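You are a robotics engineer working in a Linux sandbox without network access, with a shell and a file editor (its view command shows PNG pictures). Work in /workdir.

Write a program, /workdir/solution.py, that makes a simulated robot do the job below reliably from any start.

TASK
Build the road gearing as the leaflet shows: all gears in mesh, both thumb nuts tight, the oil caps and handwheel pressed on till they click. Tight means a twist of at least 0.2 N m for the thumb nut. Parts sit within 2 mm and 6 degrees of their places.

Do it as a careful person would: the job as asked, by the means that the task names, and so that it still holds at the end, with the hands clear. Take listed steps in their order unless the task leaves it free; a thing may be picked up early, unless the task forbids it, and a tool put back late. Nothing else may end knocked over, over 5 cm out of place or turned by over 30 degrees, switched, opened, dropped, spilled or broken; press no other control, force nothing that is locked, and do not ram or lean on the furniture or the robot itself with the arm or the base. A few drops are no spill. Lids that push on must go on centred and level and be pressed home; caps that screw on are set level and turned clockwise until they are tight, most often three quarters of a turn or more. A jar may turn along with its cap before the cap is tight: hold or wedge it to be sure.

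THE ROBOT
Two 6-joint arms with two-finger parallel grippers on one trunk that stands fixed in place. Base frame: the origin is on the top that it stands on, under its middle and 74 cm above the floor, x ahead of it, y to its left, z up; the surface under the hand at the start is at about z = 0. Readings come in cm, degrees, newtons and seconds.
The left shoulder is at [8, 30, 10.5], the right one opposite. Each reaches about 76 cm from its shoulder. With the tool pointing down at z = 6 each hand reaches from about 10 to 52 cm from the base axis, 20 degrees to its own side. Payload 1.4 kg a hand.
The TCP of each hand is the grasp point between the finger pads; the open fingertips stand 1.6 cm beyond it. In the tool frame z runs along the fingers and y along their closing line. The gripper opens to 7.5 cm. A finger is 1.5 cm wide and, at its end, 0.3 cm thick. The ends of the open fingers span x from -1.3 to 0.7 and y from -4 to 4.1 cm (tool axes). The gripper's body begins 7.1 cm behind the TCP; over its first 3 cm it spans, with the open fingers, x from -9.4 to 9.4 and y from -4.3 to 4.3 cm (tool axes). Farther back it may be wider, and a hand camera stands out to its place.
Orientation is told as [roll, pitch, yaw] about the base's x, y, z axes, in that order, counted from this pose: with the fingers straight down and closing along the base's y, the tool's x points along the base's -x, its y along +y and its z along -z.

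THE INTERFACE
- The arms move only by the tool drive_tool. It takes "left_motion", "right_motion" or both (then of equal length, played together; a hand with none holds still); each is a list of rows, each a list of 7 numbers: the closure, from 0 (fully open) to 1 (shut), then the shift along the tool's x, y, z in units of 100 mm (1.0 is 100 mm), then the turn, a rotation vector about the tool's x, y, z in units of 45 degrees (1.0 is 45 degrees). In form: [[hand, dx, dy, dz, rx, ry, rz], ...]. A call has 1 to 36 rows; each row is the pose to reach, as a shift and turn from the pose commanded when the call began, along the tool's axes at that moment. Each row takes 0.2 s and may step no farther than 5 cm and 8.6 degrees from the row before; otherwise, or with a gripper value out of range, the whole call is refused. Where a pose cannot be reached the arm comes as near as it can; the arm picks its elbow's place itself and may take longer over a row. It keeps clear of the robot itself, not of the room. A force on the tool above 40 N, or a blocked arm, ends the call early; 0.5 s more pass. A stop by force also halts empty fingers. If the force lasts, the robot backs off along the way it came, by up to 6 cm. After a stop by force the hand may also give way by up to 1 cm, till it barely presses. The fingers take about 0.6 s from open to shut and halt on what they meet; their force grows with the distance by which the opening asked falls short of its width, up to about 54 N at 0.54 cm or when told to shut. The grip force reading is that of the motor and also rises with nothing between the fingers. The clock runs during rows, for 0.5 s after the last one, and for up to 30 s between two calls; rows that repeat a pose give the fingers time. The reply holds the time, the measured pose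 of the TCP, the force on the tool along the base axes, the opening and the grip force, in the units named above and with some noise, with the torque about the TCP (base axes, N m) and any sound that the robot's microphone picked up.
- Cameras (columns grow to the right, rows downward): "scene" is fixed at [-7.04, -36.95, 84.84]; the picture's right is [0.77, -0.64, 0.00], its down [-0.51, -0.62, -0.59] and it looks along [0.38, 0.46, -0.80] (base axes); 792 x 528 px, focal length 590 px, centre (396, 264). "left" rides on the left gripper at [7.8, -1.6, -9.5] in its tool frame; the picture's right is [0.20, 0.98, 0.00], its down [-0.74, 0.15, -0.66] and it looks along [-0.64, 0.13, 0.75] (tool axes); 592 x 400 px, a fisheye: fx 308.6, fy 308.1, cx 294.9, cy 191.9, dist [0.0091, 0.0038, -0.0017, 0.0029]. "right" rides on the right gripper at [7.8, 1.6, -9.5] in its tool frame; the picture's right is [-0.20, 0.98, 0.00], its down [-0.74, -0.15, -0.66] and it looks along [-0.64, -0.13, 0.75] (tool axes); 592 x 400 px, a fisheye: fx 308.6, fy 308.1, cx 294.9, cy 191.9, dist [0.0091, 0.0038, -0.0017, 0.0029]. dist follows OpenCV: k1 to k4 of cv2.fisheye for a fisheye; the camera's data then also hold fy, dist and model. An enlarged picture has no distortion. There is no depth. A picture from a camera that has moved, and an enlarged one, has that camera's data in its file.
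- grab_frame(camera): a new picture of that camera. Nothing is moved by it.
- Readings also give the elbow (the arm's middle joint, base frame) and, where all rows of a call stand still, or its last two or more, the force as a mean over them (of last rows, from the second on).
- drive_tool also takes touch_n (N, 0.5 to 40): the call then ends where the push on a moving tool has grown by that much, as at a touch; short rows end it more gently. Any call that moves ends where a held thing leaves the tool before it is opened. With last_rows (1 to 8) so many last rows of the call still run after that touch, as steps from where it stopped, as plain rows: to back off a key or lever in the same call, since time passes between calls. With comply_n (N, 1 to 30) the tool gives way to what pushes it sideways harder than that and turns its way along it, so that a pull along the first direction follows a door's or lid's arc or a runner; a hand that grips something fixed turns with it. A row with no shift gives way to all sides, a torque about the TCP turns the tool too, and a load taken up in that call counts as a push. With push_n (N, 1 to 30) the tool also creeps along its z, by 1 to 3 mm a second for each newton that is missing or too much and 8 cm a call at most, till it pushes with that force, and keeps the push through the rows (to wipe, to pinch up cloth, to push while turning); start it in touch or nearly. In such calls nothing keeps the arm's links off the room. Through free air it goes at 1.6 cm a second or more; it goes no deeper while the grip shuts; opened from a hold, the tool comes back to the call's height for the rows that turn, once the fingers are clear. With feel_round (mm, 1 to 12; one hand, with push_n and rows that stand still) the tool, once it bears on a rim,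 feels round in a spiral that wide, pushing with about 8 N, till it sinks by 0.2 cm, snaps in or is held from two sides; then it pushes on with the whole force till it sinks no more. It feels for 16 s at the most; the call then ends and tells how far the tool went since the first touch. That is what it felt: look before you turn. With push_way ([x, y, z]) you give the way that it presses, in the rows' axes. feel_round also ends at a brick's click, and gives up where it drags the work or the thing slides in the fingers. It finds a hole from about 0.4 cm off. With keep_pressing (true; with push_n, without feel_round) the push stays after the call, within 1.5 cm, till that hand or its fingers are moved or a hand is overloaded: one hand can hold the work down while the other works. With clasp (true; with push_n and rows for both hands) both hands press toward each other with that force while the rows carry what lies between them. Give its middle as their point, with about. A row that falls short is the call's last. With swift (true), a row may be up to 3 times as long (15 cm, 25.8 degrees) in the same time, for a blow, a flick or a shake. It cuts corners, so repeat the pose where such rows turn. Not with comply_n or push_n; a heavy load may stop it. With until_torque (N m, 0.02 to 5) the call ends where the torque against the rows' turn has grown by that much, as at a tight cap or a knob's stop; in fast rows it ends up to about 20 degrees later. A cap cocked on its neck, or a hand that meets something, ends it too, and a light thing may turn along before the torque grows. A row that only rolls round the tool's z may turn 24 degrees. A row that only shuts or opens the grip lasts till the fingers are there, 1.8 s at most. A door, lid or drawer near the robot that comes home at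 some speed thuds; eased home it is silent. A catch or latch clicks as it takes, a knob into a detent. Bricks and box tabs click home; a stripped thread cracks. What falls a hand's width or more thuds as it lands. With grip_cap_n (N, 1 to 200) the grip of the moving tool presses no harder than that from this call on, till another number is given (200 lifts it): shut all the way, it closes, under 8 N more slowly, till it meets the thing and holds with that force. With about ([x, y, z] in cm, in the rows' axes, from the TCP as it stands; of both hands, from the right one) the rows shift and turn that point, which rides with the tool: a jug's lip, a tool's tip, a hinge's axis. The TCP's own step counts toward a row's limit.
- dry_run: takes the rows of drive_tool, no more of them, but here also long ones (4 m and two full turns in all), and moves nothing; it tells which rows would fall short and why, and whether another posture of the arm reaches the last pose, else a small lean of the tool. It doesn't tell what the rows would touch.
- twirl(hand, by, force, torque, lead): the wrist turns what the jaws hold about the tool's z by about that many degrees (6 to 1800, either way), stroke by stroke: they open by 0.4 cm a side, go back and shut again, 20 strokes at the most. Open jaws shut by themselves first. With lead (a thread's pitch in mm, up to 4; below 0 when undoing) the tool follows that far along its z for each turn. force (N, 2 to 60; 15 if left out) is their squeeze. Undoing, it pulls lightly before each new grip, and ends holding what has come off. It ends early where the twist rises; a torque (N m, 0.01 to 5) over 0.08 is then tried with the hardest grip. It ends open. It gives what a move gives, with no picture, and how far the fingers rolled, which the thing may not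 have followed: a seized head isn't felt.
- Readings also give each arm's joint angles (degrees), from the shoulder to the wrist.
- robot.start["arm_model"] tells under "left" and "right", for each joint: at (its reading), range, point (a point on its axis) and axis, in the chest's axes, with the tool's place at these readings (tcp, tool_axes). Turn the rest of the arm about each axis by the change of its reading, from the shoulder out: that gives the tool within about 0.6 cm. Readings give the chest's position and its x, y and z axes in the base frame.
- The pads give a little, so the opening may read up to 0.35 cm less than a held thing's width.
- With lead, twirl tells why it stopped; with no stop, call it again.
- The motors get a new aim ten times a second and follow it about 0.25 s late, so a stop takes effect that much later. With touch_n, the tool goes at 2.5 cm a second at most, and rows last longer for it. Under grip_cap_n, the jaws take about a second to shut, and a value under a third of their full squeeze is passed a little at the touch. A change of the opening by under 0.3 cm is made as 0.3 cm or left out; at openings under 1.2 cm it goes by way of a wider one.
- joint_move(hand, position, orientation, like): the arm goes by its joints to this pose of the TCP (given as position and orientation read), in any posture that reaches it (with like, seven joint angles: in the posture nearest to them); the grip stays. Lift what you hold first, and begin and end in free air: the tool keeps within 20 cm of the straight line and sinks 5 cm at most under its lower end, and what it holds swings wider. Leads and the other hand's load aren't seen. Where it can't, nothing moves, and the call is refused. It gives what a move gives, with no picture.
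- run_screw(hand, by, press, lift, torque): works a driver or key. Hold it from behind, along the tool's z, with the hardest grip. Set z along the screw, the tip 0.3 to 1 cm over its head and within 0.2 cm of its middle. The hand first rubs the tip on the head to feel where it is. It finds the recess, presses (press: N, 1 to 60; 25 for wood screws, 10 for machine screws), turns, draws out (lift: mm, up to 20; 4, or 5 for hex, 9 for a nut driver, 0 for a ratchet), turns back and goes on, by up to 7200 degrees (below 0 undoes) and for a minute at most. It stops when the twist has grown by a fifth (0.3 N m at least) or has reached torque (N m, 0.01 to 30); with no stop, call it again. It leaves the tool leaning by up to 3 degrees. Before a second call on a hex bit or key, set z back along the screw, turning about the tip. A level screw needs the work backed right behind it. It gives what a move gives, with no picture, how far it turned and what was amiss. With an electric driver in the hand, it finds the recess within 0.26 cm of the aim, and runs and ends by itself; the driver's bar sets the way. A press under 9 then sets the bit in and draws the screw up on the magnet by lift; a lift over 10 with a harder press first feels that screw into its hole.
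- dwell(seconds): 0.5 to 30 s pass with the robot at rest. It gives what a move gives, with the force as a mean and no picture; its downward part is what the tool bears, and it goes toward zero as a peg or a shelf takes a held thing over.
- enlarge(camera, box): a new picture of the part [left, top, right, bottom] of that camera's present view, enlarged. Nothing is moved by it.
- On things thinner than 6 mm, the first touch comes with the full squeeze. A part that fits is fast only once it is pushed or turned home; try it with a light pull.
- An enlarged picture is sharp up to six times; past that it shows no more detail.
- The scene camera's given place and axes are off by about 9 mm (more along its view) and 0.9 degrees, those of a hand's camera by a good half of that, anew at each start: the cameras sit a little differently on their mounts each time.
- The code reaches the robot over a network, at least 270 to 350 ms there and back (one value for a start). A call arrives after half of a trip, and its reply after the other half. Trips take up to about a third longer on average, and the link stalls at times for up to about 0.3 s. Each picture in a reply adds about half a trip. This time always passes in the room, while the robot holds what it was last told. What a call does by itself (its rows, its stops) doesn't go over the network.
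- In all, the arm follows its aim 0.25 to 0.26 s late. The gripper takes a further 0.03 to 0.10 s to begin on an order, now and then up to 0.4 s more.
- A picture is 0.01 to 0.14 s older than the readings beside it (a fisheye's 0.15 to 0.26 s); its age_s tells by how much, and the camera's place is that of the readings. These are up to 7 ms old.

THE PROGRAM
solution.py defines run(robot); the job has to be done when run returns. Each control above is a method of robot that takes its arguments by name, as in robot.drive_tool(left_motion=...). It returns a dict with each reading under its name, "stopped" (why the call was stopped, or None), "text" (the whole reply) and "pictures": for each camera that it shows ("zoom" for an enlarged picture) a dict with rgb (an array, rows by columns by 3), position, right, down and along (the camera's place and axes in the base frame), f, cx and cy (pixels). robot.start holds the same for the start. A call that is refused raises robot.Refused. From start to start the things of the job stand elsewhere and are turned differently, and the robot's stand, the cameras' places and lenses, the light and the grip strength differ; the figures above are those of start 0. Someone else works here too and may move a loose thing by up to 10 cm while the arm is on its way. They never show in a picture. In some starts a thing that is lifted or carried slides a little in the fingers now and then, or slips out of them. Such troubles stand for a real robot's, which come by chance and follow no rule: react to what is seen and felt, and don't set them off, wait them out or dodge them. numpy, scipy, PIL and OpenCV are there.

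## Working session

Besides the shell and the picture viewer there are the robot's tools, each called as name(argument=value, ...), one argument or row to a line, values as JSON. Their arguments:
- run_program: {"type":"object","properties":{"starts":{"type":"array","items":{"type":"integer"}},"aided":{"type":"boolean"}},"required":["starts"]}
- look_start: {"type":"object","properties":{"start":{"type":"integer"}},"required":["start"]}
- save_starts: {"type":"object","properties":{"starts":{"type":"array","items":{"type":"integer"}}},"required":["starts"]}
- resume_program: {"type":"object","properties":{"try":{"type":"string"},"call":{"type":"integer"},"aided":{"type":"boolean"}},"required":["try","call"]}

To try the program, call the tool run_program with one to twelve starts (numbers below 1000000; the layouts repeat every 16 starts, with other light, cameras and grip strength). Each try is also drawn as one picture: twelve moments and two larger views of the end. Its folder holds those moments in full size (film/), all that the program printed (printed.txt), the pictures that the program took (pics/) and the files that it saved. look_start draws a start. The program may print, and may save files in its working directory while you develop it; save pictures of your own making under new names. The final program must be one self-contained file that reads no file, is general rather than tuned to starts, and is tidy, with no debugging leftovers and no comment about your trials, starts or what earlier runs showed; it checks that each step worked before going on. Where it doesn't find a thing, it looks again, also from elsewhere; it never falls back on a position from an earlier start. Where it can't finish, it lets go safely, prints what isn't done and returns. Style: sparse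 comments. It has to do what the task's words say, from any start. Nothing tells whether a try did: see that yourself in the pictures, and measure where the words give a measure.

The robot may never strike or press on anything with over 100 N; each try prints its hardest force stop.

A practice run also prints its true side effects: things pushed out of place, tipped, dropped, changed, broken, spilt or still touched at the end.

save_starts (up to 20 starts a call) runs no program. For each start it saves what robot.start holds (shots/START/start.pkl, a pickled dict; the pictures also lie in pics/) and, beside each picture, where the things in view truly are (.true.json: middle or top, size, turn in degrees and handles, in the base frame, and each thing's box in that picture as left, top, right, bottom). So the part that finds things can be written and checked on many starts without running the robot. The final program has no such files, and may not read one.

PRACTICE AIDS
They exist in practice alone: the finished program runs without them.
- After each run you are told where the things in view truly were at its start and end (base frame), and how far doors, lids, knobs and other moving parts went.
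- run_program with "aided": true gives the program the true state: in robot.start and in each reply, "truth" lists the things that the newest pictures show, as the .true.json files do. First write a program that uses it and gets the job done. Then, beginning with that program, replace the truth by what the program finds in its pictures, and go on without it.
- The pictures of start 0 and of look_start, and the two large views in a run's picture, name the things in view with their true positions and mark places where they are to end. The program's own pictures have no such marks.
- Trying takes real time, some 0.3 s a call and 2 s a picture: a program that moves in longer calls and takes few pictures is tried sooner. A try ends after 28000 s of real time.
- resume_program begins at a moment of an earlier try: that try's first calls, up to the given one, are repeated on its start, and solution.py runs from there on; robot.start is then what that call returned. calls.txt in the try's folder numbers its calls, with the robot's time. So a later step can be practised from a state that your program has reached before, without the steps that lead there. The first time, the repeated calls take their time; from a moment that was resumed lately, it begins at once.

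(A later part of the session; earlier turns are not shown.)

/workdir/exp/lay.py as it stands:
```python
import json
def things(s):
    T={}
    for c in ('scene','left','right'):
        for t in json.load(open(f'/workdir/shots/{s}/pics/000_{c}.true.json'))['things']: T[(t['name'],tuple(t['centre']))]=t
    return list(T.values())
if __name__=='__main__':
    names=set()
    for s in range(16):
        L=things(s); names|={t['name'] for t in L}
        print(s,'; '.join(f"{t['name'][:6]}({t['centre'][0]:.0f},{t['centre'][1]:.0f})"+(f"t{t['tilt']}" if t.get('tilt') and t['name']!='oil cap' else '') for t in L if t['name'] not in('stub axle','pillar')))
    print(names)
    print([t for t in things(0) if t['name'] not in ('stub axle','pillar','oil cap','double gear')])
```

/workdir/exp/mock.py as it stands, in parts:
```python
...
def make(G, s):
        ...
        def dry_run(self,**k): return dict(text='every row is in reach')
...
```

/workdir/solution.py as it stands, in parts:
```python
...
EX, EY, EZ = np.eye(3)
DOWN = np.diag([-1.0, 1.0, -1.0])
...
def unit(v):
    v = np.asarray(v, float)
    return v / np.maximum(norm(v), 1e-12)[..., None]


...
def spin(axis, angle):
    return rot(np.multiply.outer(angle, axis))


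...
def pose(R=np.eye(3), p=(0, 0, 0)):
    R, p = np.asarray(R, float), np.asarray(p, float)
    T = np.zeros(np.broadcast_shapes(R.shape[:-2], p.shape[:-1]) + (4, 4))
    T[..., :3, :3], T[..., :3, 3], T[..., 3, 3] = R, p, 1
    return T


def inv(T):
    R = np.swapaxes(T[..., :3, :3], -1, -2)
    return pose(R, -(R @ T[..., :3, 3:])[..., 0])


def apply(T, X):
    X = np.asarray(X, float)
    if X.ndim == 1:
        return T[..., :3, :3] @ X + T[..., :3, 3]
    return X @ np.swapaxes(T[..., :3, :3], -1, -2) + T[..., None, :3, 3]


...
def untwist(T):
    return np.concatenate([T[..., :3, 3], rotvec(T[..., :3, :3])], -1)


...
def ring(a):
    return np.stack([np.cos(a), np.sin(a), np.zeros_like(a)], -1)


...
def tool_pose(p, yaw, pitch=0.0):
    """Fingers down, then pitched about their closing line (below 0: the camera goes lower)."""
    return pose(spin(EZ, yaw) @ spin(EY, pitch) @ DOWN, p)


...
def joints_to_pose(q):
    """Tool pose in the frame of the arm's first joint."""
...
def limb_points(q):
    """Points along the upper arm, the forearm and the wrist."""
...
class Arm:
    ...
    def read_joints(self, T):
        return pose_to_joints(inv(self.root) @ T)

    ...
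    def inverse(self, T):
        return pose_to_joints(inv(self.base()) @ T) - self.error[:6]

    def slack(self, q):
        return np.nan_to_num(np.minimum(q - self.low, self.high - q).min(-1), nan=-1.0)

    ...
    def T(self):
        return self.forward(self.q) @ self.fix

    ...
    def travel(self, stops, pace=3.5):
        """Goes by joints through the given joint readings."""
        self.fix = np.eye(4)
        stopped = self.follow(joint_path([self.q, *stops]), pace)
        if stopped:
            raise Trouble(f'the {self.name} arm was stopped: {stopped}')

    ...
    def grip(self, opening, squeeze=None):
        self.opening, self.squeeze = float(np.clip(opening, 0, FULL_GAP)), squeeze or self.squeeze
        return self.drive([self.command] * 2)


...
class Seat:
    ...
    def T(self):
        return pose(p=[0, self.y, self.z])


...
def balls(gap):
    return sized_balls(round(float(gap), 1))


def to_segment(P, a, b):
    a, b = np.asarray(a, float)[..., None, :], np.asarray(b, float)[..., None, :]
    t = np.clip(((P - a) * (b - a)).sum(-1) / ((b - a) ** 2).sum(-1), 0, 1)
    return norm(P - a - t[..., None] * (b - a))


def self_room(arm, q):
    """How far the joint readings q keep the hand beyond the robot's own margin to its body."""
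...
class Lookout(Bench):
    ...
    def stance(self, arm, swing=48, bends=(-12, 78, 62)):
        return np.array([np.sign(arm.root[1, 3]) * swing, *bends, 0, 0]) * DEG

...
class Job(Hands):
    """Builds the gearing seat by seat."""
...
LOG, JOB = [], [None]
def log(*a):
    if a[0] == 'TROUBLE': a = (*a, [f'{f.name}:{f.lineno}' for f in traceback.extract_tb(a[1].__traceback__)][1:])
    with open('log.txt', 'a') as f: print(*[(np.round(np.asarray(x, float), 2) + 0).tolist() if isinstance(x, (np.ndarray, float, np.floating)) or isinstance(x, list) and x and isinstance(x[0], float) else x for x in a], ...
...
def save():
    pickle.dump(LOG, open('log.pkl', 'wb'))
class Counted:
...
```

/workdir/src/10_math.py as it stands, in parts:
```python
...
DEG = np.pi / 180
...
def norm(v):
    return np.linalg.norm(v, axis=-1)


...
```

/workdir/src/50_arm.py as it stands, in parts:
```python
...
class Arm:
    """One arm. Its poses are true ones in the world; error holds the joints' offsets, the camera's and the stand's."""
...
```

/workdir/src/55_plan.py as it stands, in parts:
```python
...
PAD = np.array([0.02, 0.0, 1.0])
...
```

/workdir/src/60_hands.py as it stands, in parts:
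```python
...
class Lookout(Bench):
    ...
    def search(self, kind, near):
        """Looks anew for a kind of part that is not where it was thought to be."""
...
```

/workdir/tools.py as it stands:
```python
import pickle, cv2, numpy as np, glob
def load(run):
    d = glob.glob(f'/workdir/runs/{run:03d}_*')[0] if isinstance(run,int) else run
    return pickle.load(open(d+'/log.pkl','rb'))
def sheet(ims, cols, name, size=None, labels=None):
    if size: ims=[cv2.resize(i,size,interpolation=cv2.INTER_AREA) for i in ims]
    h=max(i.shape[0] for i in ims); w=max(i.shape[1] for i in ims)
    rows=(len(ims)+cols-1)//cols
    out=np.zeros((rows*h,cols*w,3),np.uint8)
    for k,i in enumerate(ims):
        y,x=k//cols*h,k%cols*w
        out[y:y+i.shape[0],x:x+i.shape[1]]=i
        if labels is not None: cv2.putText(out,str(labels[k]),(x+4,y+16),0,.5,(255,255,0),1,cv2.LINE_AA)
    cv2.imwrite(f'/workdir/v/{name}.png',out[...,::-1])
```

```bash
cd /workdir && cat src/40_bed.py src/57_chart.py; cat exp/t1.py
```

```text
# ---------------------------------------------------------------- the bed

PLATE = np.array([4.585, 14.95, 2.6])
BUSH_Y = 0.495 + 5.1 * np.array([1.5, 0.5, -0.5, -1.5])
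BUSH_TOP = PLATE[2] + 0.99
STUD_Y, STUD_TOP = (12.46, -12.66), 9.54
BOLTS = grid([-3.587, 3.587], [-13.95, 13.95], [PLATE[2] + 0.39])


def redness(c):
    return (c[..., 0] - c[..., 1]) / (c.sum(-1) + 30)


def bed_contour(view, fine=True):
    def contour(T):
        X, N = [], []
        for normal, n in ((EX, 70), (-EX, 70), (EY, 26), (-EY, 26)):
            along = np.abs(normal[[1, 0, 2]])
            X.append((normal + EZ + np.linspace(-0.96, 0.96, n)[:, None] * along) * PLATE)
            N.append(np.tile(normal, (n, 1)))
        rim = sum(map(len, X))
        if fine:
            for centres, r, n in ((grid([0], BUSH_Y, [BUSH_TOP]), 1.185, 28), (BOLTS, 0.528, 18)):
                X += [c + r * ring(around(n)) for c in centres]
                N += [ring(around(n))] * len(centres)
        X, N = np.concatenate(X), np.concatenate(N)
        c = Contour(X, np.cross(EZ, N))
        M = inv(view.T) @ T
        uv, n = image_normals(view, M, c)
        side = ((view.pixels(apply(M, X - 0.45 * EZ)) - uv) * n).sum(1)
        plate = np.arange(len(X)) < rim
        mix = np.where(plate[:, None], np.where((side[:, None] > 0) & fine, EX, EX - 1.3 * EY), EY)
        keep = ~plate | (side < 0.2) | (side > 1.5) | (not fine)
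        plate = plate[keep]

        def check(v, found, normal, seen):
            inner, outer = v.sample(found - 2.5 * normal), v.sample(found + 2.5 * normal)
            return np.where(plate[seen], (redness(inner) > 0.15) & (redness(v.sample(found - 6 * normal)) > 0.15)
                            & (outer[:, 0] > 1.05 * outer[:, 2]), redness(outer) > 0.1)
        return Contour(X[keep], c.D[keep], mix[keep], check)
    return contour


def sight_bed(view, cov, reaches, T=np.eye(4)):
    """The view's true pose by the bed plate, which seems to be near T; cov is of a twist in the camera's frame."""
    start, coarse = view.T, [r for r in reaches if r > 8]
    T = refine(view, T, start, cov, bed_contour(view, False), coarse).T
    fit = refine(view, T, start, cov, bed_contour(view), reaches[len(coarse):], prior=np.eye(4), noise=0.7)
    fit.T = inv(fit.T) @ start
    return fit


# ---------------------------------------------------------------- charts of the table

def ramp(x, level, width):
    return np.clip((x - level) / width + 0.5, 0, 1)


def swell(mask, cells):
    size = 2 * int(round(abs(cells))) + 1
    shape = cv2.getStructuringElement(cv2.MORPH_ELLIPSE, (size, size))
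    return (cv2.dilate if cells > 0 else cv2.erode)(np.uint8(mask), shape) > 0


class Chart:
    """A picture laid out on the level plane through middle."""

    def __init__(self, view, middle, half, step):
        marks = np.arange(-int(half / step), int(half / step) + 1) * step
        self.view, self.middle, self.step, self.n = view, np.array(middle, float), step, len(marks)
        self.P = self.middle + np.stack([*np.meshgrid(marks, marks), np.zeros((self.n, self.n))], -1)
        uv, blur = view.project(self.P), 0.35 * step * view.scale(self.middle)
        self.seen = view.shows(uv) & (apply(inv(view.T), self.P)[..., 2] > 1)
        self.rgb = view.sample(uv, cv2.GaussianBlur(view.img, (0, 0), max(blur, 0.4)))
        self.shows = {}

    def sort_colours(self, plain):
        """Tells the materials by their colour against the table's, which most of the plain cells show."""
        c = np.log(self.rgb + 10) @ np.float32([[1 / 3, 1, 0], [1 / 3, -1, 1], [1 / 3, 0, -1]])
        plain = plain & self.seen if (plain & self.seen).sum() > 50 else np.ones_like(plain)
        base = usual = np.median(c[plain], 0)
        for width in (0.25, 0.15):
            weight = np.float32(plain & (norm((c - base) * [0.5, 1.5, 1.5]) < width))[..., None]
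            small = cv2.resize(np.dstack([c * weight, weight]), None, fx=0.25, fy=0.25, interpolation=cv2.INTER_AREA)
            sums = cv2.resize(cv2.GaussianBlur(small, (0, 0), 1.5 / self.step), (self.n, self.n))
            base = (sums[..., :3] + 0.01 * usual) / (sums[..., 3:] + 0.01)
        light, a, b = np.moveaxis(c - base, -1, 0)
        red, green = ramp(a - 0.6 * b, 0.28, 0.1), ramp(-a, 0.25, 0.06) * ramp(-b, -0.25, 0.1)
        self.shows = dict(red=red, green=green, yellow=ramp(b, 0.15, 0.08) * (1 - red), bright=ramp(light, 0.7, 0.15) * (1 - green),
                          gold=ramp(b + 0.25 * light, 0.3, 0.08) * ramp(light, -0.2, 0.2),
                          grey=ramp(-0.8 * a - 0.6 * b, 0.11, 0.05) * (1 - green),
                          wood=ramp(light, 0.15, 0.08) * ramp(-np.hypot(a, b), -0.13, 0.05),
                          bare=ramp(-np.hypot(a, b), -0.1, 0.05) * ramp(-np.abs(light + 0.05), -0.25, 0.15))

    def stamp(self, solid, grow=0.0):
        """The cells that a solid hides."""
        mask, eye = np.zeros((self.n, self.n), np.uint8), self.view.T[:3, 3]
        for X in solid.corners():
            X = eye + (X - eye) * (self.middle[2] - eye[2]) / np.minimum(X[:, 2:] - eye[2], -2.0)
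            cells = np.clip(4 * (X - self.P[0, 0])[:, :2] / self.step, -3e4, 3e4)
            cv2.fillConvexPoly(mask, cv2.convexHull(cells.round().astype(np.int32)), 1, shift=2)
        return swell(mask, grow / self.step)

    def scan(self, layers, turns):
        """Slides layers of (solid, evidence) over the chart in each of the turns. Gives the best area of evidence and its pose."""
        best = -np.inf, None
        for T in shifted(turns, self.middle * [1, 1, 0]):
            total = sum(cv2.filter2D(np.float32(evidence * self.seen), -1, np.float32(self.stamp(solid.at(T))), borderType=cv2.BORDER_CONSTANT)
                        for solid, evidence in layers) * self.step ** 2
            if total.max() > best[0]:
                best = total.max(), shifted(T, self.P.reshape(-1, 3)[total.argmax()] - self.middle)
        return best


def yaws(step, last=180, first=0):
    return pose(spin(EZ, np.arange(first, last, step) * DEG))


# mock run of the whole job with vision stubbed out by the truth
import sys,os; from mock import make
from lay import things as _things
D=f'/tmp/mk{os.getpid()}'; os.makedirs(D,exist_ok=True); os.chdir(D)
G=globals(); exec(compile(open('/workdir/solution.py').read(),'/workdir/solution.py','exec'),G)
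LIMIT[0]=1e9
def locate(view,kind,T,*a,**k): return Fit(T,None,1,100,.6)
def tooth_phase(*a): return 0,1
Lookout.sight=lambda *a:None
def note(*a): pass
def checkpoint(*a): pass
def truth(s):
    L=_things(s); y0=max(t['centre'][1] for t in L if t['name']=='pillar')+21.95 if sum(t['name']=='pillar' for t in L)==2 else {5:4.4}.get(s,-.6 if s in(4,6,9,11,14,15) else 9.4)
    y0={5:4.4}.get(s,-.6 if s in(4,6,9,11,14,15) else 9.4); out=[]
    extra=pickle.load(open(f'/workdir/runs/016_start{s}/scene.pkl','rb'))['views'][0]['reply']['truth'] if os.path.exists(f'/workdir/runs/016_start{s}') else []
    for t in L+extra:
        k=KINDS_BY_NAME[t['name']]; c=np.add(t['centre'],[-25.5,-y0-.05,0])
        if k in(AXLE,PILLAR) or any(p.kind is k and norm(c-p.centre)<1.2 for p in out): continue
        if k is BRIDGE: T=pose(spin(EZ,(t['yaw']+90)*DEG),[c[0],c[1],t['foot_top_z'][0]])
        elif t['tilt']>20: T=pose(spin(EZ,t['yaw']*DEG)@spin(EY,t['tilt']*DEG),c)@pose(p=-k.middle)
        else: T=pose(p=[c[0],c[1],t['foot_top_z'][0]])
        out.append(Part(k,T))
    return out,y0
def survey(self):
    self.parts,y0=truth(S)
    for a in self.arms: a.station=pose(p=[-25.5,-y0,0])
    B=pose(p=[7.5,-25.4,0]); self.rest=pose(p=[11,.45,0])
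    self.furniture=BED+BLOCK.solid.at(B)+REST.at(self.rest)+LEAFLET.at(pose(p=[24.5,.6,0]))
    self.parts+=[Part(k,pose(p=p)) for k,f in((AXLE,BLOCK.axles),(PILLAR,BLOCK.pillars)) for p in apply(B,f)]
    if WHEEL in self.missing(): self.parts.append(Part(WHEEL,pose(p=[17,-28.9,2])))
    rng=np.random.default_rng(S)
    for _ in range(200):
        for k in self.missing():
            T=pose(p=[rng.uniform(-15,22),rng.uniform(-38,30),0])@postures(k)[k is CAP][rng.integers(len(postures(k)[k is CAP]))]
            if (self.furniture+self.things()+stand_solid(self.arms[0])+stand_solid(self.arms[1])).distance(apply(T,k.skin)).min()>1.5: self.parts.append(Part(k,T)); log('INVENTED',k.name)
    m=np.arange(-256,257)*.25; self.cells=np.stack([*np.meshgrid(m,m),np.zeros((513,513))],-1)
    self.bare=self.in_range(self.cells)&((self.furniture+self.things()).distance(self.cells+.1*EZ)>.5)
    self.set_fence(); self.mind_each_other()
    for a in self.arms: a.travel([a.inverse(tool_pose(a.T[:3,3]+[-8,0,3],0,-5*DEG)),self.stance(a)])
Lookout.survey=survey
def search(self,kind,near): raise SystemExit('search '+kind.name)
Lookout.search=search
_grip=Arm.grip
def grip(self,opening,squeeze=None):
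    R=self.robot.r; R.width[self.name]=0
    if opening==0: R.width[self.name]=WIDTH[0]-.1
    R.r[self.name+'_moment']=[0,0,.4*(squeeze==200)]
    return _grip(self,opening,squeeze)
Arm.grip=grip; WIDTH=[0]
_f=Hands.fetch
def fetch(self,plan): WIDTH[0]=plan.width; return _f(self,plan)
Hands.fetch=fetch
_st=Job.start_thread
def start_thread(self,*a): _st(self,*a); return True
Job.start_thread=start_thread
_tr=Arm.trace; N=[0]
def atrace(self,*a,**k):
    r=_tr(self,*a,**k)
    if 'until_torque' in k:
        N[0]+=1
        if N[0]%11==0: return 'torque'
    return r
Arm.trace=atrace
_sc=Job.screw
def screw(self,seat): WIDTH[0]=2.72; N[0]=0; _sc(self,seat)
Job.screw=screw
_lean=Arm.lean
def lean(self,q,p,f): self.clicked=True; return _lean(self,q,p,np.multiply(f,.1))
Arm.lean=lean
_plan=Hands.plan
def plan(self,parts,seat):
    r=_plan(self,parts,seat)
    if r is None:
        Pk(open(f'/tmp/noplan_{S}.pkl','wb')).dump(self)
        for p in parts:
            g=grasps_of(p.kind); so=self.solid(p)
            log('WHY',p.kind.name,p.centre,'axis',p.T[:3,2],'takes',[(w.arm.name,sorted(set(g.pitch[w.cost<np.inf].tolist()))) for w in self.takes(p,so)],'puts',[(a.name,sorted(set(g.pitch[way_to_hold(a,p.kind,seat.T,so,seat.entry-seat.z+1.5,.8).cost<np.inf].tolist()))) for a in self.arms])
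    return r
Hands.plan=plan
_fr=find_route
def find_route(arm,goal,solid,margin=1.3):
    r=_fr(arm,goal,solid,margin)
    if r is None:
        E=np.array([arm.q,goal]); log('WHY route',arm.name,E/DEG,arm.forward(goal)[:3,3],'room',room(arm,E,solid,max(arm.gap,arm.opening),True),'own',self_room(arm,E),'slack',arm.slack(E)/DEG)
        Pk(open(f'/tmp/noroute_{S}.pkl','wb')).dump((arm,goal,solid,margin))
    return r
for S in map(int,sys.argv[1:]):
    open('log.txt','w').close(); t=time.time()
    try: run(make(G,S))
    except SystemExit as e: log('EXIT',e)
    os.system(f'cp log.txt /tmp/mock_{S}.txt'); print('== start',S,round(time.time()-t),flush=True)
    os.system("grep -E -A14 'TROUBLE.*Traceback|^Traceback|WATCHDOG' log.txt | grep -v '^  ' | head -5; grep -E 'RELAY|RESCUE|TROUBLE|EXIT|END|WHY' log.txt | uniq | head -12 | cut -c1-420")
```

```bash
cd /workdir && cat exp/e6.py exp/mock.py exp/lay.py; ls runs; cat exp/a15.py | head -60
```

```text
def run(robot):
    L, R = Arm(robot, 'left'), Arm(robot, 'right')
    rng = np.random.default_rng(int(abs(robot.start['left_position'][0]) * 1000))
    def park(A):
        s = 1 if A is L else -1
        A.travel([A.inverse(tool_pose([26, s * 42, 16], s * 30 * DEG, -10 * DEG))])
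    for A in (L, R):
        A.travel([A.inverse(tool_pose([32, (30 if A is L else -30), 14], 0, -5 * DEG))]); park(A)
    for A in (L, R):
        s = 1 if A is L else -1
        n = 0
        while n < 220:
            T = tool_pose([rng.uniform(0, 35), s * rng.uniform(-15, 45), rng.uniform(1, 14)], rng.uniform(-np.pi, np.pi), rng.uniform(-65, 60) * DEG if rng.random() < .4 else rng.uniform(-40, 15) * DEG)
            q = A.inverse(T)
            if A.slack(q) < 2 * DEG or apply(T, hand_balls(3)[:, :3])[:, 2].min() < -1: continue
            path = np.linspace(A.read_joints(A.command), q, 31)[1:]
            steps = untwist(inv(A.command) @ A.root @ joints_to_pose(path))
            if norm(steps[:, 3:]).max() > 170 * DEG: continue
            g = float(rng.choice([0.0, 0.6]))
            rows = [[g, *map(float, x[:3] / 10), *map(float, x[3:] / (45 * DEG))] for x in steps]
            try: r = robot.dry_run(**{A.name + '_motion': rows})
            except robot.Refused as e: log('refused', str(e)); continue
            n += 1
            LOG.append(dict(h=A.name, path=path, text=r['text'], g=g, root=A.root))
    LOG.append(dict(scene={k: v for k, v in robot.start['pictures']['scene'].items()}))
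    save()
# kinematic stand-in for the robot: follows commands exactly, no contacts, blank pictures
import pickle, json, numpy as np, sys, os
from lay import things
def make(G, s):
    pose,inv,twist,DEG=G['pose'],G['inv'],G['twist'],G['DEG']; Rot=G['Rotation']
    class Mock:
        class Refused(Exception): pass
        def __init__(self):
            self.start=pickle.load(open(f'/workdir/shots/{s}/start.pkl','rb')); self.start['truth']=things(s)
            self.r={k:v for k,v in self.start.items() if k not in('pictures','arm_model')}; self.T={}; self.lens={}; self.width={}
            for h in ('left','right'):
                self.T[h]=pose(Rot.from_euler('xyz',self.r[h+'_orientation'],degrees=True).as_matrix()@G['DOWN'],self.r[h+'_position'])
                self.lens[h]=inv(self.T[h])@G['View'](self.start['pictures'][h]).read
        def reply(self):
            for h,T in self.T.items():
                self.r[h+'_position']=T[:3,3].tolist(); self.r[h+'_orientation']=Rot.from_matrix(T[:3,:3]@G['DOWN']).as_euler('xyz',degrees=True).tolist()
            return dict(self.r,text='',stopped=None)
        def drive_tool(self,**k):
            for h in self.T:
                rows=k.get(h+'_motion')
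                if rows:
                    rows=np.array(rows); assert 1<=len(rows)<=36 and np.isfinite(rows).all() and 0<=rows[:,0].min() and rows[:,0].max()<=1
                    P=np.concatenate([np.eye(4)[None],twist(rows[:,1:]*[10,10,10,45*DEG,45*DEG,45*DEG])]); d=G['untwist'](inv(P[:-1])@P[1:])
                    if G['norm'](d[:,:3]).max()>5 or G['norm'](d[:,3:]).max()>8.6*DEG: raise self.Refused(f'step too long {d}')
                    self.T[h]=self.T[h]@P[-1]; self.r[h+'_finger_gap']=max(7.5*(1-rows[-1,0]),self.width.get(h,0)); self.r['t']+=.2*len(rows)+.9
            return self.reply()
        def dry_run(self,**k): return dict(text='every row is in reach')
        def grab_frame(self,camera):
            p=dict(self.start['pictures'][camera]); self.r['t']+=.5
            if camera!='scene':
                C=self.T[camera]@self.lens[camera]; p.update(position=C[:3,3],right=C[:3,0],down=C[:3,1],along=C[:3,2])
            return dict(self.reply(),pictures={camera:p})
        def enlarge(self,camera,box):
            r=self.grab_frame(camera); r['pictures']={'zoom':r['pictures'][camera]}; return r
    return Mock()
import json
def things(s):
    T={}
    for c in ('scene','left','right'):
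        for t in json.load(open(f'/workdir/shots/{s}/pics/000_{c}.true.json'))['things']: T[(t['name'],tuple(t['centre']))]=t
    return list(T.values())
if __name__=='__main__':
    names=set()
    for s in range(16):
        L=things(s); names|={t['name'] for t in L}
        print(s,'; '.join(f"{t['name'][:6]}({t['centre'][0]:.0f},{t['centre'][1]:.0f})"+(f"t{t['tilt']}" if t.get('tilt') and t['name']!='oil cap' else '') for t in L if t['name'] not in('stub axle','pillar')))
    print(names)
    print([t for t in things(0) if t['name'] not in ('stub axle','pillar','oil cap','double gear')])
002_start0
003_start0
004_start0
005_start0
006_start0
007_start0
007_start4
007_start5
007_start7
008_start0
008_start3
008_start8
009_start0
009_start2
009_start4
009_start9
010_start0
010_start5
011_start13
011_start2
011_start3
011_start7
012_start13
012_start2
012_start3
012_start7
013_start3
014_start3
015_start0
015_start1
015_start2
015_start3
015_start4
015_start5
015_start6
015_start7
016_start0
016_start1
016_start10
016_start11
016_start14
016_start15
016_start2
016_start3
016_start4
016_start5
016_start6
016_start7
017_start0
017_start2
017_start3
017_start7
from a6 import *
ims=[]
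for s,c in ((0,[17.25,-25.55]),(8,[17.25,-25.55])):
    vs=views(s,[*c,3.2],15,20); vs.sort(key=lambda v:elev(v,[*c,3]))
    ims+=[board(v,c,1,6,2.8,.0135) for v in (vs[:1]+vs[-1:])]
vs=views(0,[-8.8,-20.15,.85],15); 
for v in (vs[0],views(8,[7.9,-18.15,.85],15)[1]):
    c=[-8.8,-20.15] if v is vs[0] else [7.9,-18.15]
    ims.append(ortho(v,c[0]-2,c[0]+2,c[1]-2,c[1]+2,.85,.011))
ims.append(ortho(view_of(RUN[3][33]),-10,-5.5,9.3,13.8,.9,.012)); ims.append(ortho(view_of(RUN[0][27]),6,10.5,19.5,24,2.0,.012))
sheet(ims,4,'a')
```

View /workdir/runs/017_start0/film.png

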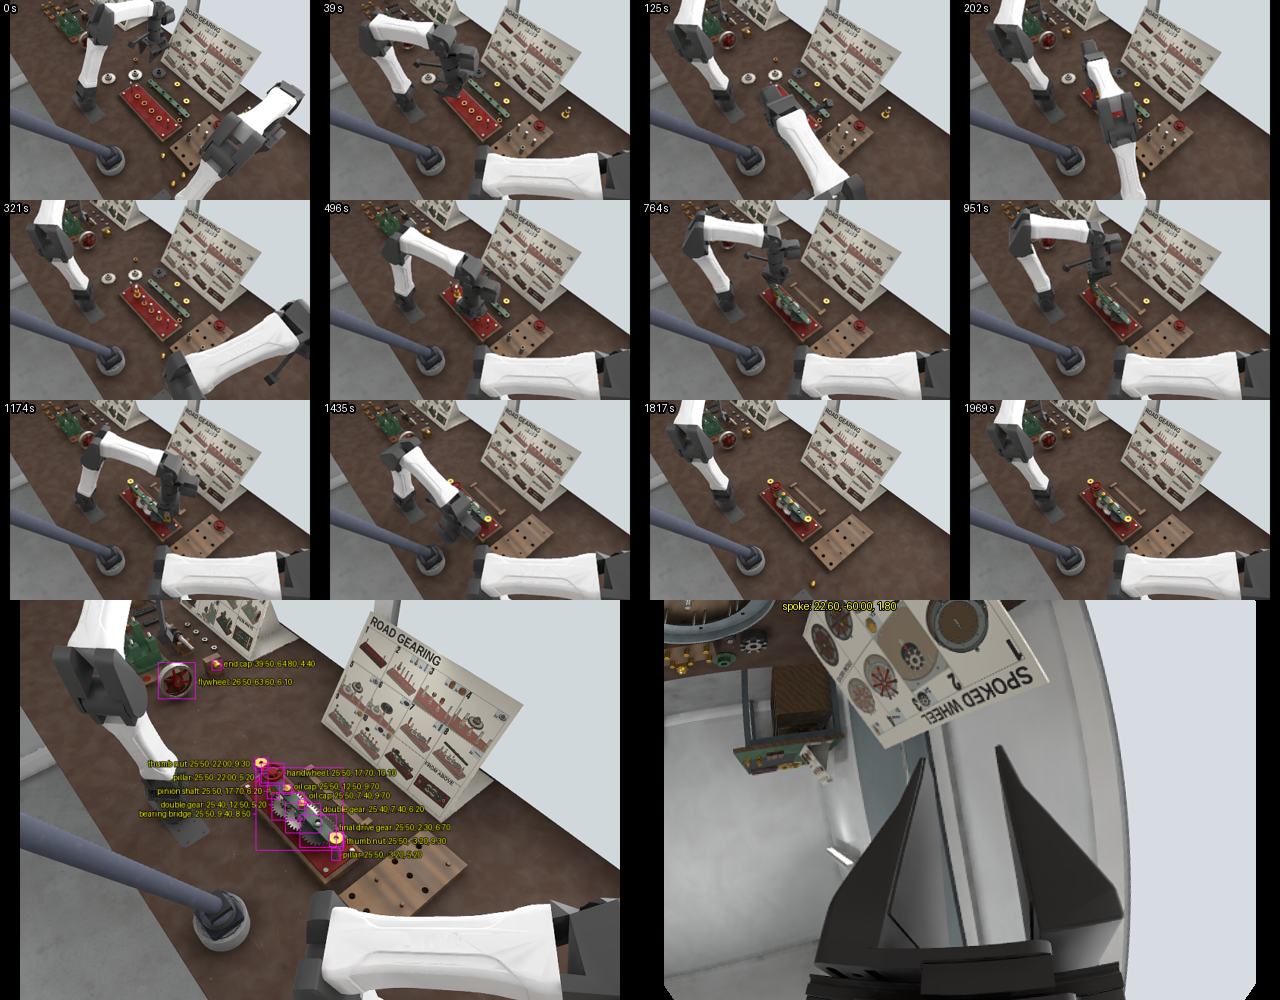

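```bash
cd /workdir && cat > exp/g0.py <<'E'
from dev import *
from lay import things
class R: pass
for s in range(16):
    r=R(); r.start=pickle.load(open(f'/workdir/shots/{s}/start.pkl','rb'))
    A=[Arm(r,h) for h in('left','right')]
    L=things(s); extra=pickle.load(open(f'/workdir/runs/016_start{s}/scene.pkl','rb'))['views'][0]['reply']['truth'] if glob.glob(f'/workdir/runs/016_start{s}') else []
    near=sorted({(round(min(norm(np.subtract(t['centre'][:2],a.root[:2,3])) for a in A),1),t['name'],tuple(np.round(t['centre'][:2],1).tolist())) for t in L+extra})[:2]
    print(s,A[0].root[:3,3],A[1].root[:3,3],r.start['pictures']['scene']['position'],near, sum(t['name']=='oil cap' for t in {tuple(np.round(t['centre'])):t for t in L+extra}.values()))
print(A[0].low/DEG,A[0].high/DEG)
L=load('/workdir/runs/010_start0')
import collections
print(collections.Counter(__import__('re').sub(r'[0-9.]+','N',d['text']) for d in L if 'text' in d).most_common(8))
E
./py exp/g0.py | cut -c1-900
```

```text
0 [ 6.   30.   10.48] [  6.   -30.    10.48] [ -7.04 -36.95  84.84] [(np.float64(11.1), 'oil cap', (12.7, -21.2)), (np.float64(17.9), 'double gear', (22.1, 37.8))] 2
1 [ 6.  30.  10.5] [  6.  -30.   10.5] [ -3.25  -6.75 108.23] [(np.float64(12.0), 'double gear', (17.6, 33.1)), (np.float64(12.7), 'pinion shaft', (9.2, -17.7))] 2
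2 [ 6.  30.  10.5] [  6.  -30.   10.5] [-13.99   9.57 105.41] [(np.float64(16.5), 'double gear', (20.4, 38.0)), (np.float64(18.6), 'pinion shaft', (24.5, -27.8))] 2
3 [ 6.  30.  10.5] [  6.  -30.   10.5] [-14.26  -8.13 105.11] [(np.float64(12.5), 'double gear', (14.5, 39.1)), (np.float64(13.3), 'final drive gear', (15.8, 21.0))] 2
4 [ 6.   30.   10.51] [  6.   -30.    10.51] [-6.86 43.22 93.68] [(np.float64(7.3), 'oil cap', (13.3, -29.6)), (np.float64(12.1), 'thumb nut', (15.1, -22.1))] 2
5 [ 6.   30.   10.49] [  6.   -30.    10.49] [-23.81 -85.21 100.84] [(np.float64(16.5), 'tall spacer', (21.9, 25.6)), (np.float64(16.9), 'pinion shaft', (22.7, -32.9))] 2
6 [ 6.   30.   10.51] [  6.   -30.    10.51] [-11.34  49.16  96.42] [(np.float64(14.1), 'double gear', (20.1, 29.1)), (np.float64(16.3), 'pinion shaft', (11.6, -14.7))] 2
7 [ 6.  30.  10.5] [  6.  -30.   10.5] [-13.37 -43.69  78.47] [(np.float64(14.7), 'pinion shaft', (20.7, -29.1)), (np.float64(18.1), 'double gear', (20.5, 40.9))] 2
8 [ 6.   30.   10.51] [  6.   -30.    10.51] [  3.96 -12.44 105.74] [(np.float64(16.2), 'double gear', (7.8, 13.9)), (np.float64(21.2), 'thumb nut', (27.2, 30.3))] 2
9 [ 6.   30.   10.51] [  6.   -30.    10.51] [  5.14  18.23 105.  ] [(np.float64(12.5), 'double gear', (14.3, 20.7)), (np.float64(18.2), 'double gear', (23.4, 35.3))] 2
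10 [ 6.  30.  10.5] [  6.  -30.   10.5] [  0.03 -74.61  47.3 ] [(np.float64(14.5), 'oil cap', (13.2, -17.4)), (np.float64(15.4), 'double gear', (10.2, 15.2))] 3
11 [ 6.  30.  10.5] [  6.  -30.   10.5] [-8.26 48.46 89.29] [(np.float64(8.4), 'oil cap', (14.0, -32.7)), (np.float64(14.4), 'thumb nut', (15.7, -19.3))] 2
12 [ 6.   30.   10.49] [  6.   -30.    10.49] [ 3.03 -8.78 99.48] [(np.float64(14.7), 'double gear', (20.1, 34.1)), (np.float64(16.3), 'double gear', (7.4, 13.8))] 2
13 [ 6.   30.   10.52] [  6.   -30.    10.52] [-21.46 -41.77  75.53] [(np.float64(12.9), 'oil cap', (16.1, -22.0)), (np.float64(15.8), 'oil cap', (18.3, -20.1))] 2
14 [ 6.  30.  10.5] [  6.  -30.   10.5] [-14.    62.89 109.31] [(np.float64(12.6), 'oil cap', (18.4, -32.3)), (np.float64(18.7), 'double gear', (24.0, 25.0))] 2
15 [ 6.   30.   10.49] [  6.   -30.    10.49] [ 0.   50.38 87.3 ] [(np.float64(14.2), 'thumb nut', (4.3, -15.9)), (np.float64(19.4), 'double gear', (2.5, 10.9))] 2
[-173.    -88.     21.76  -88.    -88.   -118.  ] [148. 118. 175.  88.  88. 118.]
[('every row is in reach', 339), ("left hand would fall short: row N, N (row N: the arm would meet the robot's body; short by N cm and N degrees; no clear posture reaches the last pose from here)", 7), ("left hand would fall short: row N, N, N, N, N, N, N, N, N, N, N (row N: the arm would meet the robot's body; short by N cm and N degrees; no clear posture reaches the last pose from here)", 4), ("left hand would fall short: row N, N, N, N (row N: the arm would meet the robot's body; short by N cm and N degrees; no clear posture reaches the last pose from here)", 4), ("right hand would fall short: row N, N (row N: the arm would meet the robot's body; short by N cm and N degrees; no clear posture reaches the last pose from here)", 4), ("left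 hand would fall short: row N, N, N, N, N, N, N, N, N, N, N, N (row N: the arm would meet the robot's body; short by N cm and N degrees; no clear postu
```

```bash
cd /workdir && cat > exp/g1.py <<'E'
def both_room(A, B, Q):
    """rough guess of guard room, own and other arm"""
    own = self_room(A, Q)
    hand = balls(3.0)[::3]; P = np.concatenate([apply(A.root @ joints_to_pose(Q), hand[:, :3]), apply(A.root, limb_points(Q))], 1); r = np.append(hand[:, 3], [3.5] * 10)
    lb = apply(B.root, limb_points(B.q)); o = B.root[:3, 3]
    d = np.min([(to_segment(P, a, b) - r).min(1) - m for a, b, m in ((o - 10 * EZ, o, 7), (o, lb[2], 6), (lb[2], lb[7], 6.5))], 0)
    return np.minimum(own, d)
def run(robot):
    robot = Counted(robot); job = Job(robot); L, R = job.arms
    rng = np.random.default_rng(int(abs(robot.start['left_position'][0]) * 1000)); t0 = time.time()
    for a in job.arms: a.travel([a.inverse(tool_pose(a.T[:3, 3] + [-8, 0, 3], 0, -5 * DEG)), job.stance(a)])
    def probe(A, B, mode, count):
        n = 0; col = (A if mode != 'other' else B).root[:3, 3] * [1, 1, 0]; s = np.sign(col[1])
        for it in range(count * 60):
            if n >= count or time.time() - t0 > 900: break
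            m = 300
            Rm = spin(EZ, rng.uniform(-np.pi, np.pi, m)) @ spin(EX, rng.uniform(-25, 25, m) * DEG * (rng.random(m) < .6)) @ spin(EY, rng.uniform(-60, 70, m) * DEG) @ DOWN
            az = rng.uniform(-100, 50, m) * DEG * s
            if mode == 'general':
                P = np.stack([rng.uniform(0, 30, m), s * rng.uniform(-15, 45, m), rng.uniform(1, 16, m)], 1); way = unit(rng.normal(size=(m, 3)) * [1, 1, .6])
            else:
                P = col + rng.uniform(4.5, 14, (m, 1)) * ring(az) + np.where(rng.random((m, 1)) < .6, .9, rng.uniform(1, 12, (m, 1))) * EZ; way = ring(az)
            Tin, Tout = pose(Rm, P), pose(Rm, P + 7.5 * way)
            qi, qo = A.inverse(Tin), A.inverse(Tout)
            ok = np.flatnonzero((A.slack(qi) > 1.5 * DEG) & (A.slack(qo) > 1.5 * DEG) & (apply(Tin, balls(3.0)[:, :3])[..., 2].min(1) > -1))
            if not len(ok): continue
            ri, ro = both_room(A, B, qi[ok]), both_room(A, B, qo[ok])
            for k in ok[(ri < -1.5) & (ro > 1.5)][:4]:
                coarse = np.linspace(A.read_joints(A.command), qo[k], 11)[1:]
                fine = A.inverse(pose(Rm[k], P[k] + np.linspace(7.5, 0, 27)[1:, None] * way[k])); path = np.concatenate([coarse, fine])
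                if A.slack(path).min() < DEG or both_room(A, B, coarse).min() < 1: continue
                steps = untwist(inv(A.command) @ A.root @ joints_to_pose(path))
                if norm(steps[:, 3:]).max() > 172 * DEG: continue
                g = float(rng.choice([0.0, 0.6, 0.6, 0.6, 1.0]))
                rows = [[g, *map(float, x[:3] / 10), *map(float, x[3:] / (45 * DEG))] for x in steps]
                try: r = robot.dry_run(**{A.name + '_motion': rows})
                except robot.Refused as e: log('refused', str(e)); continue
                n += 1
                LOG.append(dict(h=A.name, mode=mode, path=path, text=r['text'], g=g, gap=A.gap, root=A.root, other=B.q, oroot=B.root))
        log(A.name, mode, n, time.time() - t0)
    for A, B in ((R, L), (L, R)):
        A.travel([job.stance(A, 0, (5, 85, 62))])
        A.grip(3.0)
        probe(A, B, 'own', 260 if A is R else 100)
        A.grip(float(rng.choice([0, 3, 7.5])))
        probe(A, B, 'general', 130)
        A.grip(3.0)
        if A is L:
            A.travel([job.stance(A, -40, (0, 75, 55))])
            probe(A, B, 'other', 200)
        A.travel([job.stance(A)])
    save()
E
./mk exp/g1.py && cat > exp/t5.py <<'E'
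import sys,os; from mock import make
D=f'/tmp/mk{os.getpid()}'; os.makedirs(D,exist_ok=True); os.chdir(D)
G=globals(); exec(compile(open('/workdir/solution.py').read(),'/workdir/solution.py','exec'),G)
run(make(G,0)); print(open('log.txt').read())
E
time ./py exp/t5.py
```

```text
right own 261 0.71
right general 131 1.11
left own 102 1.39
left general 132 1.79
left other 202 2.14

real	0m2.456s
user	0m2.421s
sys	0m0.034s
```

run_program(
  starts=[0,4,11,13],
)

```text
start 0: the program ran to its end; ended at 341 s after 841 calls; force stops 0; side effects: none; picture: runs/018_start0/film.png
truly, at the start (base frame, cm): stub axle middle [34.5, -11.8, 3.7], turned -90.0 degrees; stub axle middle [34.5, -16.0, 3.7], turned -90.0 degrees; stub axle middle [34.5, -20.2, 3.7], turned -90.0 degrees; pinion shaft middle [55.7, -19.8, 4.1], turned 64.0 degrees; short spacer middle [32.8, -2.9, 0.5], turned 36.0 degrees; tall spacer middle [40.0, 39.3, 1.0], turned -167.0 degrees; double gear middle [22.1, 37.8, 1.6], turned 169.0 degrees; double gear middle [33.8, 31.3, 1.6], turned -95.0 degrees; final drive gear middle [44.0, 24.8, 1.1], turned -85.0 degrees; bearing bridge middle [36.5, 9.4, 1.9], turned -90.0 degrees; pillar middle [28.5, -12.5, 4.6], turned -90.0 degrees; pillar middle [28.5, -19.5, 4.6], turned -90.0 degrees; thumb nut middle [45.6, 12.7, 0.7], turned 88.0 degrees; thumb nut middle [42.0, 2.5, 0.7], turned -104.0 degrees; oil cap middle [16.7, -10.7, 0.9], turned -137.0 degrees; oil cap middle [12.7, -21.2, 0.9], turned 28.0 degrees
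truly, at the end (base frame, cm): stub axle middle [34.5, -11.8, 3.7], turned -90.0 degrees; stub axle middle [34.5, -16.0, 3.7], turned -90.0 degrees; stub axle middle [34.5, -20.2, 3.7], turned -90.0 degrees; pinion shaft middle [55.7, -19.8, 4.1], turned 64.0 degrees; short spacer middle [32.8, -2.9, 0.5], turned 36.0 degrees; tall spacer middle [40.0, 39.3, 1.0], turned -167.0 degrees; double gear middle [22.1, 37.8, 1.6], turned 169.0 degrees; double gear middle [33.8, 31.3, 1.6], turned -95.0 degrees; final drive gear middle [44.0, 24.8, 1.1], turned -85.0 degrees; bearing bridge middle [36.5, 9.4, 1.9], turned -90.0 degrees; pillar middle [28.5, -12.5, 4.6], turned -90.0 degrees; pillar middle [28.5, -19.5, 4.6], turned -90.0 degrees; thumb nut middle [45.6, 12.7, 0.7], turned 88.0 degrees; thumb nut middle [42.0, 2.5, 0.7], turned -104.0 degrees; handwheel middle [42.7, -16.3, 2.9], turned -86.0 degrees; flywheel middle [26.5, 63.6, 6.1], turned 90.0 degrees

start 4: the program ran to its end; ended at 309 s after 837 calls; force stops 0; side effects: none; picture: runs/018_start4/film.png
truly, at the start (base frame, cm): stub axle middle [34.5, -21.8, 3.7], turned -90.0 degrees; stub axle middle [34.5, -26.0, 3.7], turned -90.0 degrees; stub axle middle [34.5, -30.2, 3.7], turned -90.0 degrees; pinion shaft middle [48.5, -37.0, 4.1], turned 177.0 degrees; short spacer middle [42.1, 11.5, 0.5], turned 158.0 degrees; tall spacer middle [23.6, -18.5, 1.0], turned -4.0 degrees; double gear middle [11.8, 16.5, 1.6], turned 51.0 degrees; double gear middle [33.7, 22.7, 1.6], turned 109.0 degrees; final drive gear middle [44.4, 19.5, 1.1], turned -100.0 degrees; bearing bridge middle [36.5, -0.6, 1.9], turned -90.0 degrees; pillar middle [28.5, -22.5, 4.6],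 turned -90.0 degrees; pillar middle [28.5, -29.5, 4.6], turned -90.0 degrees; thumb nut middle [13.2, -1.5, 0.7], turned -68.0 degrees; thumb nut middle [15.1, -22.1, 0.7], turned -16.0 degrees; oil cap middle [34.0, -17.1, 0.9], turned 3.0 degrees; oil cap middle [13.3, -29.6, 0.9], turned -10.0 degrees
truly, at the end (base frame, cm): stub axle middle [34.5, -21.8, 3.7], turned -90.0 degrees; stub axle middle [34.5, -26.0, 3.7], turned -90.0 degrees; stub axle middle [34.5, -30.2, 3.7], turned -90.0 degrees; pinion shaft middle [48.5, -37.0, 4.1], turned 177.0 degrees; short spacer middle [42.1, 11.5, 0.5], turned 158.0 degrees; tall spacer middle [23.6, -18.5, 1.0], turned -4.0 degrees; double gear middle [33.7, 22.7, 1.6], turned 109.0 degrees; final drive gear middle [44.4, 19.5, 1.1], turned -100.0 degrees; bearing bridge middle [36.5, -0.6, 1.9], turned -90.0 degrees; pillar middle [28.5, -22.5, 4.6], turned -90.0 degrees; pillar middle [28.5, -29.5, 4.6], turned -90.0 degrees; thumb nut middle [13.2, -1.5, 0.7], turned -68.0 degrees; thumb nut middle [15.1, -22.1, 0.7], turned -16.0 degrees; oil cap middle [34.0, -17.1, 0.9], turned 3.0 degrees; oil cap middle [13.3, -29.6, 0.9], turned -10.0 degrees; oil cap middle [46.0, -18.6, 0.8], turned 99.0 degrees

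start 11: the program ran to its end; ended at 316 s after 844 calls; force stops 0; side effects: none; picture: runs/018_start11/film.png
truly, at the start (base frame, cm): stub axle middle [34.5, -21.8, 3.7], turned -90.0 degrees; stub axle middle [34.5, -26.0, 3.7], turned -90.0 degrees; stub axle middle [34.5, -30.2, 3.7], turned -90.0 degrees; pinion shaft middle [6.9, -9.7, 1.4], turned -165.0 degrees; short spacer middle [36.3, 19.2, 0.5], turned 66.0 degrees; tall spacer middle [41.0, 7.4, 1.0], turned -87.0 degrees; double gear middle [4.6, 12.9, 1.6], turned -138.0 degrees; double gear middle [42.1, 30.9, 1.6], turned 50.0 degrees; final drive gear middle [11.1, -4.8, 1.1], turned 121.0 degrees; bearing bridge middle [34.6, -3.4, 1.5], turned 96.0 degrees; pillar middle [28.5, -22.5, 4.6], turned -90.0 degrees; pillar middle [28.5, -29.5, 4.6], turned -90.0 degrees; thumb nut middle [15.7, -19.3, 0.7], turned 106.0 degrees; thumb nut middle [9.8, -13.5, 0.7], turned 106.0 degrees; oil cap middle [14.0, -32.7, 0.9], turned 132.0 degrees; oil cap middle [47.9, -23.7, 0.9], turned -91.0 degrees
truly, at the end (base frame, cm): stub axle middle [34.5, -21.8, 3.7], turned -90.0 degrees; stub axle middle [34.5, -26.0, 3.7], turned -90.0 degrees; stub axle middle [34.5, -30.2, 3.7], turned -90.0 degrees; pinion shaft middle [6.9, -9.7, 1.4], turned -165.0 degrees; short spacer middle [36.3, 19.2, 0.5], turned 66.0 degrees; tall spacer middle [41.0, 7.4, 1.0], turned -87.0 degrees; double gear middle [4.6, 12.9, 1.6], turned -138.0 degrees; double gear middle [42.1, 30.9, 1.6], turned 50.0 degrees; final drive gear middle [11.1, -4.8, 1.1], turned 121.0 degrees; bearing bridge middle [34.6, -3.4, 1.5], turned 96.0 degrees; pillar middle [28.5, -22.5, 4.6], turned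 -90.0 degrees; pillar middle [28.5, -29.5, 4.6], turned -90.0 degrees; thumb nut middle [15.7, -19.3, 0.7], turned 106.0 degrees; thumb nut middle [9.8, -13.5, 0.7], turned 106.0 degrees; oil cap middle [14.0, -32.7, 0.9], turned 132.0 degrees; oil cap middle [47.9, -23.7, 0.9], turned -91.0 degrees

start 13: the program ran to its end; ended at 341 s after 844 calls; force stops 0; side effects: none; picture: runs/018_start13/film.png
truly, at the start (base frame, cm): stub axle middle [34.5, -11.8, 3.7], turned -90.0 degrees; stub axle middle [34.5, -16.0, 3.7], turned -90.0 degrees; stub axle middle [34.5, -20.2, 3.7], turned -90.0 degrees; pinion shaft middle [30.1, -29.7, 4.1], turned -37.0 degrees; short spacer middle [41.3, 10.0, 0.5], turned 51.0 degrees; tall spacer middle [25.9, 32.3, 1.0], turned -5.0 degrees; double gear middle [23.7, 45.5, 1.6], turned -13.0 degrees; double gear middle [32.8, 35.1, 1.6], turned 170.0 degrees; final drive gear middle [43.9, 20.0, 1.1], turned -17.0 degrees; bearing bridge middle [36.5, 9.4, 1.9], turned -90.0 degrees; pillar middle [28.5, -12.5, 4.6], turned -90.0 degrees; pillar middle [28.5, -19.5, 4.6], turned -90.0 degrees; thumb nut middle [46.5, 5.1, 0.7], turned 152.0 degrees; thumb nut middle [17.0, -16.0, 0.7], turned 1.0 degrees; oil cap middle [18.3, -20.1, 0.8], turned 12.0 degrees; oil cap middle [16.1, -22.0, 0.9], turned -77.0 degrees
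truly, at the end (base frame, cm): stub axle middle [34.5, -20.2, 3.7], turned -90.0 degrees; pinion shaft middle [30.1, -29.7, 4.1], turned -37.0 degrees; short spacer middle [41.3, 10.0, 0.5], turned 51.0 degrees; tall spacer middle [25.9, 32.3, 1.0], turned -5.0 degrees; double gear middle [23.7, 45.5, 1.6], turned -13.0 degrees; double gear middle [32.8, 35.1, 1.6], turned 170.0 degrees; final drive gear middle [43.9, 20.0, 1.1], turned -17.0 degrees; bearing bridge middle [36.5, 9.4, 1.9], turned -90.0 degrees; pillar middle [28.5, -19.5, 4.6], turned -90.0 degrees; thumb nut middle [46.5, 5.1, 0.7], turned 152.0 degrees; oil cap middle [43.4, -5.6, 0.9], turned -178.0 degrees; flywheel middle [26.5, 63.6, 6.1], turned 90.0 degrees; end cap middle [39.5, 64.8, 4.4], turned 90.0 degrees; spoke middle [22.6, -60.0, 1.8], turned -90.0 degrees; spoke middle [19.0, -60.0, 1.8], turned -90.0 degrees; leaflet middle [39.4, -83.5, 13.3], turned -90.0 degrees
```

```bash
cd /workdir && cat > exp/g2.py <<'E'
from dev import *
import re, collections
def data():
    D=[]
    for run in sorted(glob.glob('/workdir/runs/018_*')):
        for d in load(run):
            m=re.search(r'fall short: row ([0-9, ]+) \(row (\d+): ([^;)]*)',d['text'])
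            d['rows']=[int(x) for x in m.group(1).split(',')] if m else []; d['why']=m.group(3) if m else ''; d['run']=run
            D.append(d)
    return D
if __name__=='__main__':
    D=data()
    print(collections.Counter((d['mode'],d['why'],(d['rows'] or [99])[0]<=10) for d in D))
    print([d['text'] for d in D if d['rows']][:3])
    class A: pass
    for mode in('own','general','other'):
        S=[d for d in D if d['mode']==mode and d['rows'] and d['rows'][0]>10]
        r=[];z=[]
        for d in S:
            T=d['root']@joints_to_pose(d['path'][d['rows'][0]-2]); c=(d['oroot'] if mode=='other' else d['root'])[:2,3]; r.append(norm(apply(T,PAD)[:2]-c)); z.append(apply(T,PAD)[2])
        r,z=np.array(r),np.array(z)
        print(mode,len(S),'pad radius at last ok row, low z',np.percentile(r[z<1.5],[0,1,5,25,50,75]) if (z<1.5).any() else '')
        S=[d for d in D if d['mode']==mode and not d['rows']]
        r=[norm(apply(d['root']@joints_to_pose(d['path'][-1]),PAD)[:2]-(d['oroot'] if mode=='other' else d['root'])[:2,3]) for d in S]
        print('  free',len(S),np.percentile(r,[0,1,5,25,50]))
E
./py exp/g2.py
```

```text
Counter({('own', "the arm would meet the robot's body", False): 1115, ('general', "the arm would meet the robot's body", False): 655, ('other', "the arm would meet the robot's body", False): 421, ('general', '', False): 339, ('other', 'the arm would meet the other arm', False): 282, ('own', '', False): 277, ('other', "the arm would meet the robot's body", True): 67, ('own', "the arm would meet the robot's body", True): 59, ('general', "the arm would meet the robot's body", True): 47, ('other', '', False): 38, ('general', 'joint 6 at its end (1 is at the shoulder', True): 9, ('own', 'joint 6 at its end (1 is at the shoulder', True): 2, ('other',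 'the arm would meet the other arm', True): 2, ('general', 'joint 4 at its end (1 is at the shoulder', True): 1})
["right hand would fall short: row 21, 22, 23, 24, 25, 26, 27, 28, 29, 30, 31, 32, 33, 34, 35, 36 (row 21: the arm would meet the robot's body; short by 0.3 cm and 0.0 degrees; no clear posture reaches the last pose from here)", "right hand would fall short: row 21, 22, 23, 24, 25, 26, 27, 28, 29, 30, 31, 32, 33, 34, 35, 36 (row 21: the arm would meet the robot's body; short by 0.5 cm and 0.0 degrees; no clear posture reaches the last pose from here)", "right hand would fall short: row 35, 36 (row 35: the arm would meet the robot's body; short by 0.5 cm and 0.0 degrees; no clear posture reaches the last pose from here; it does with the tool turned by [4.0, 12.0, 9.0] degrees about the base axes)"]
own 1115 pad radius at last ok row, low z [ 5.19  7.24  8.41 10.58 11.98 13.88]
  free 277 [ 5.07  5.84  7.16  8.71 10.04]
general 655 pad radius at last ok row, low z [ 8.03  9.39 10.88 13.45 16.7  25.29]
  free 339 [ 6.81  7.77  9.02 12.16 16.18]
other 703 pad radius at last ok row, low z [ 5.76  6.66  8.   10.51 12.02 13.76]
  free 38 [5.04 5.21 5.56 6.66 9.28]
```

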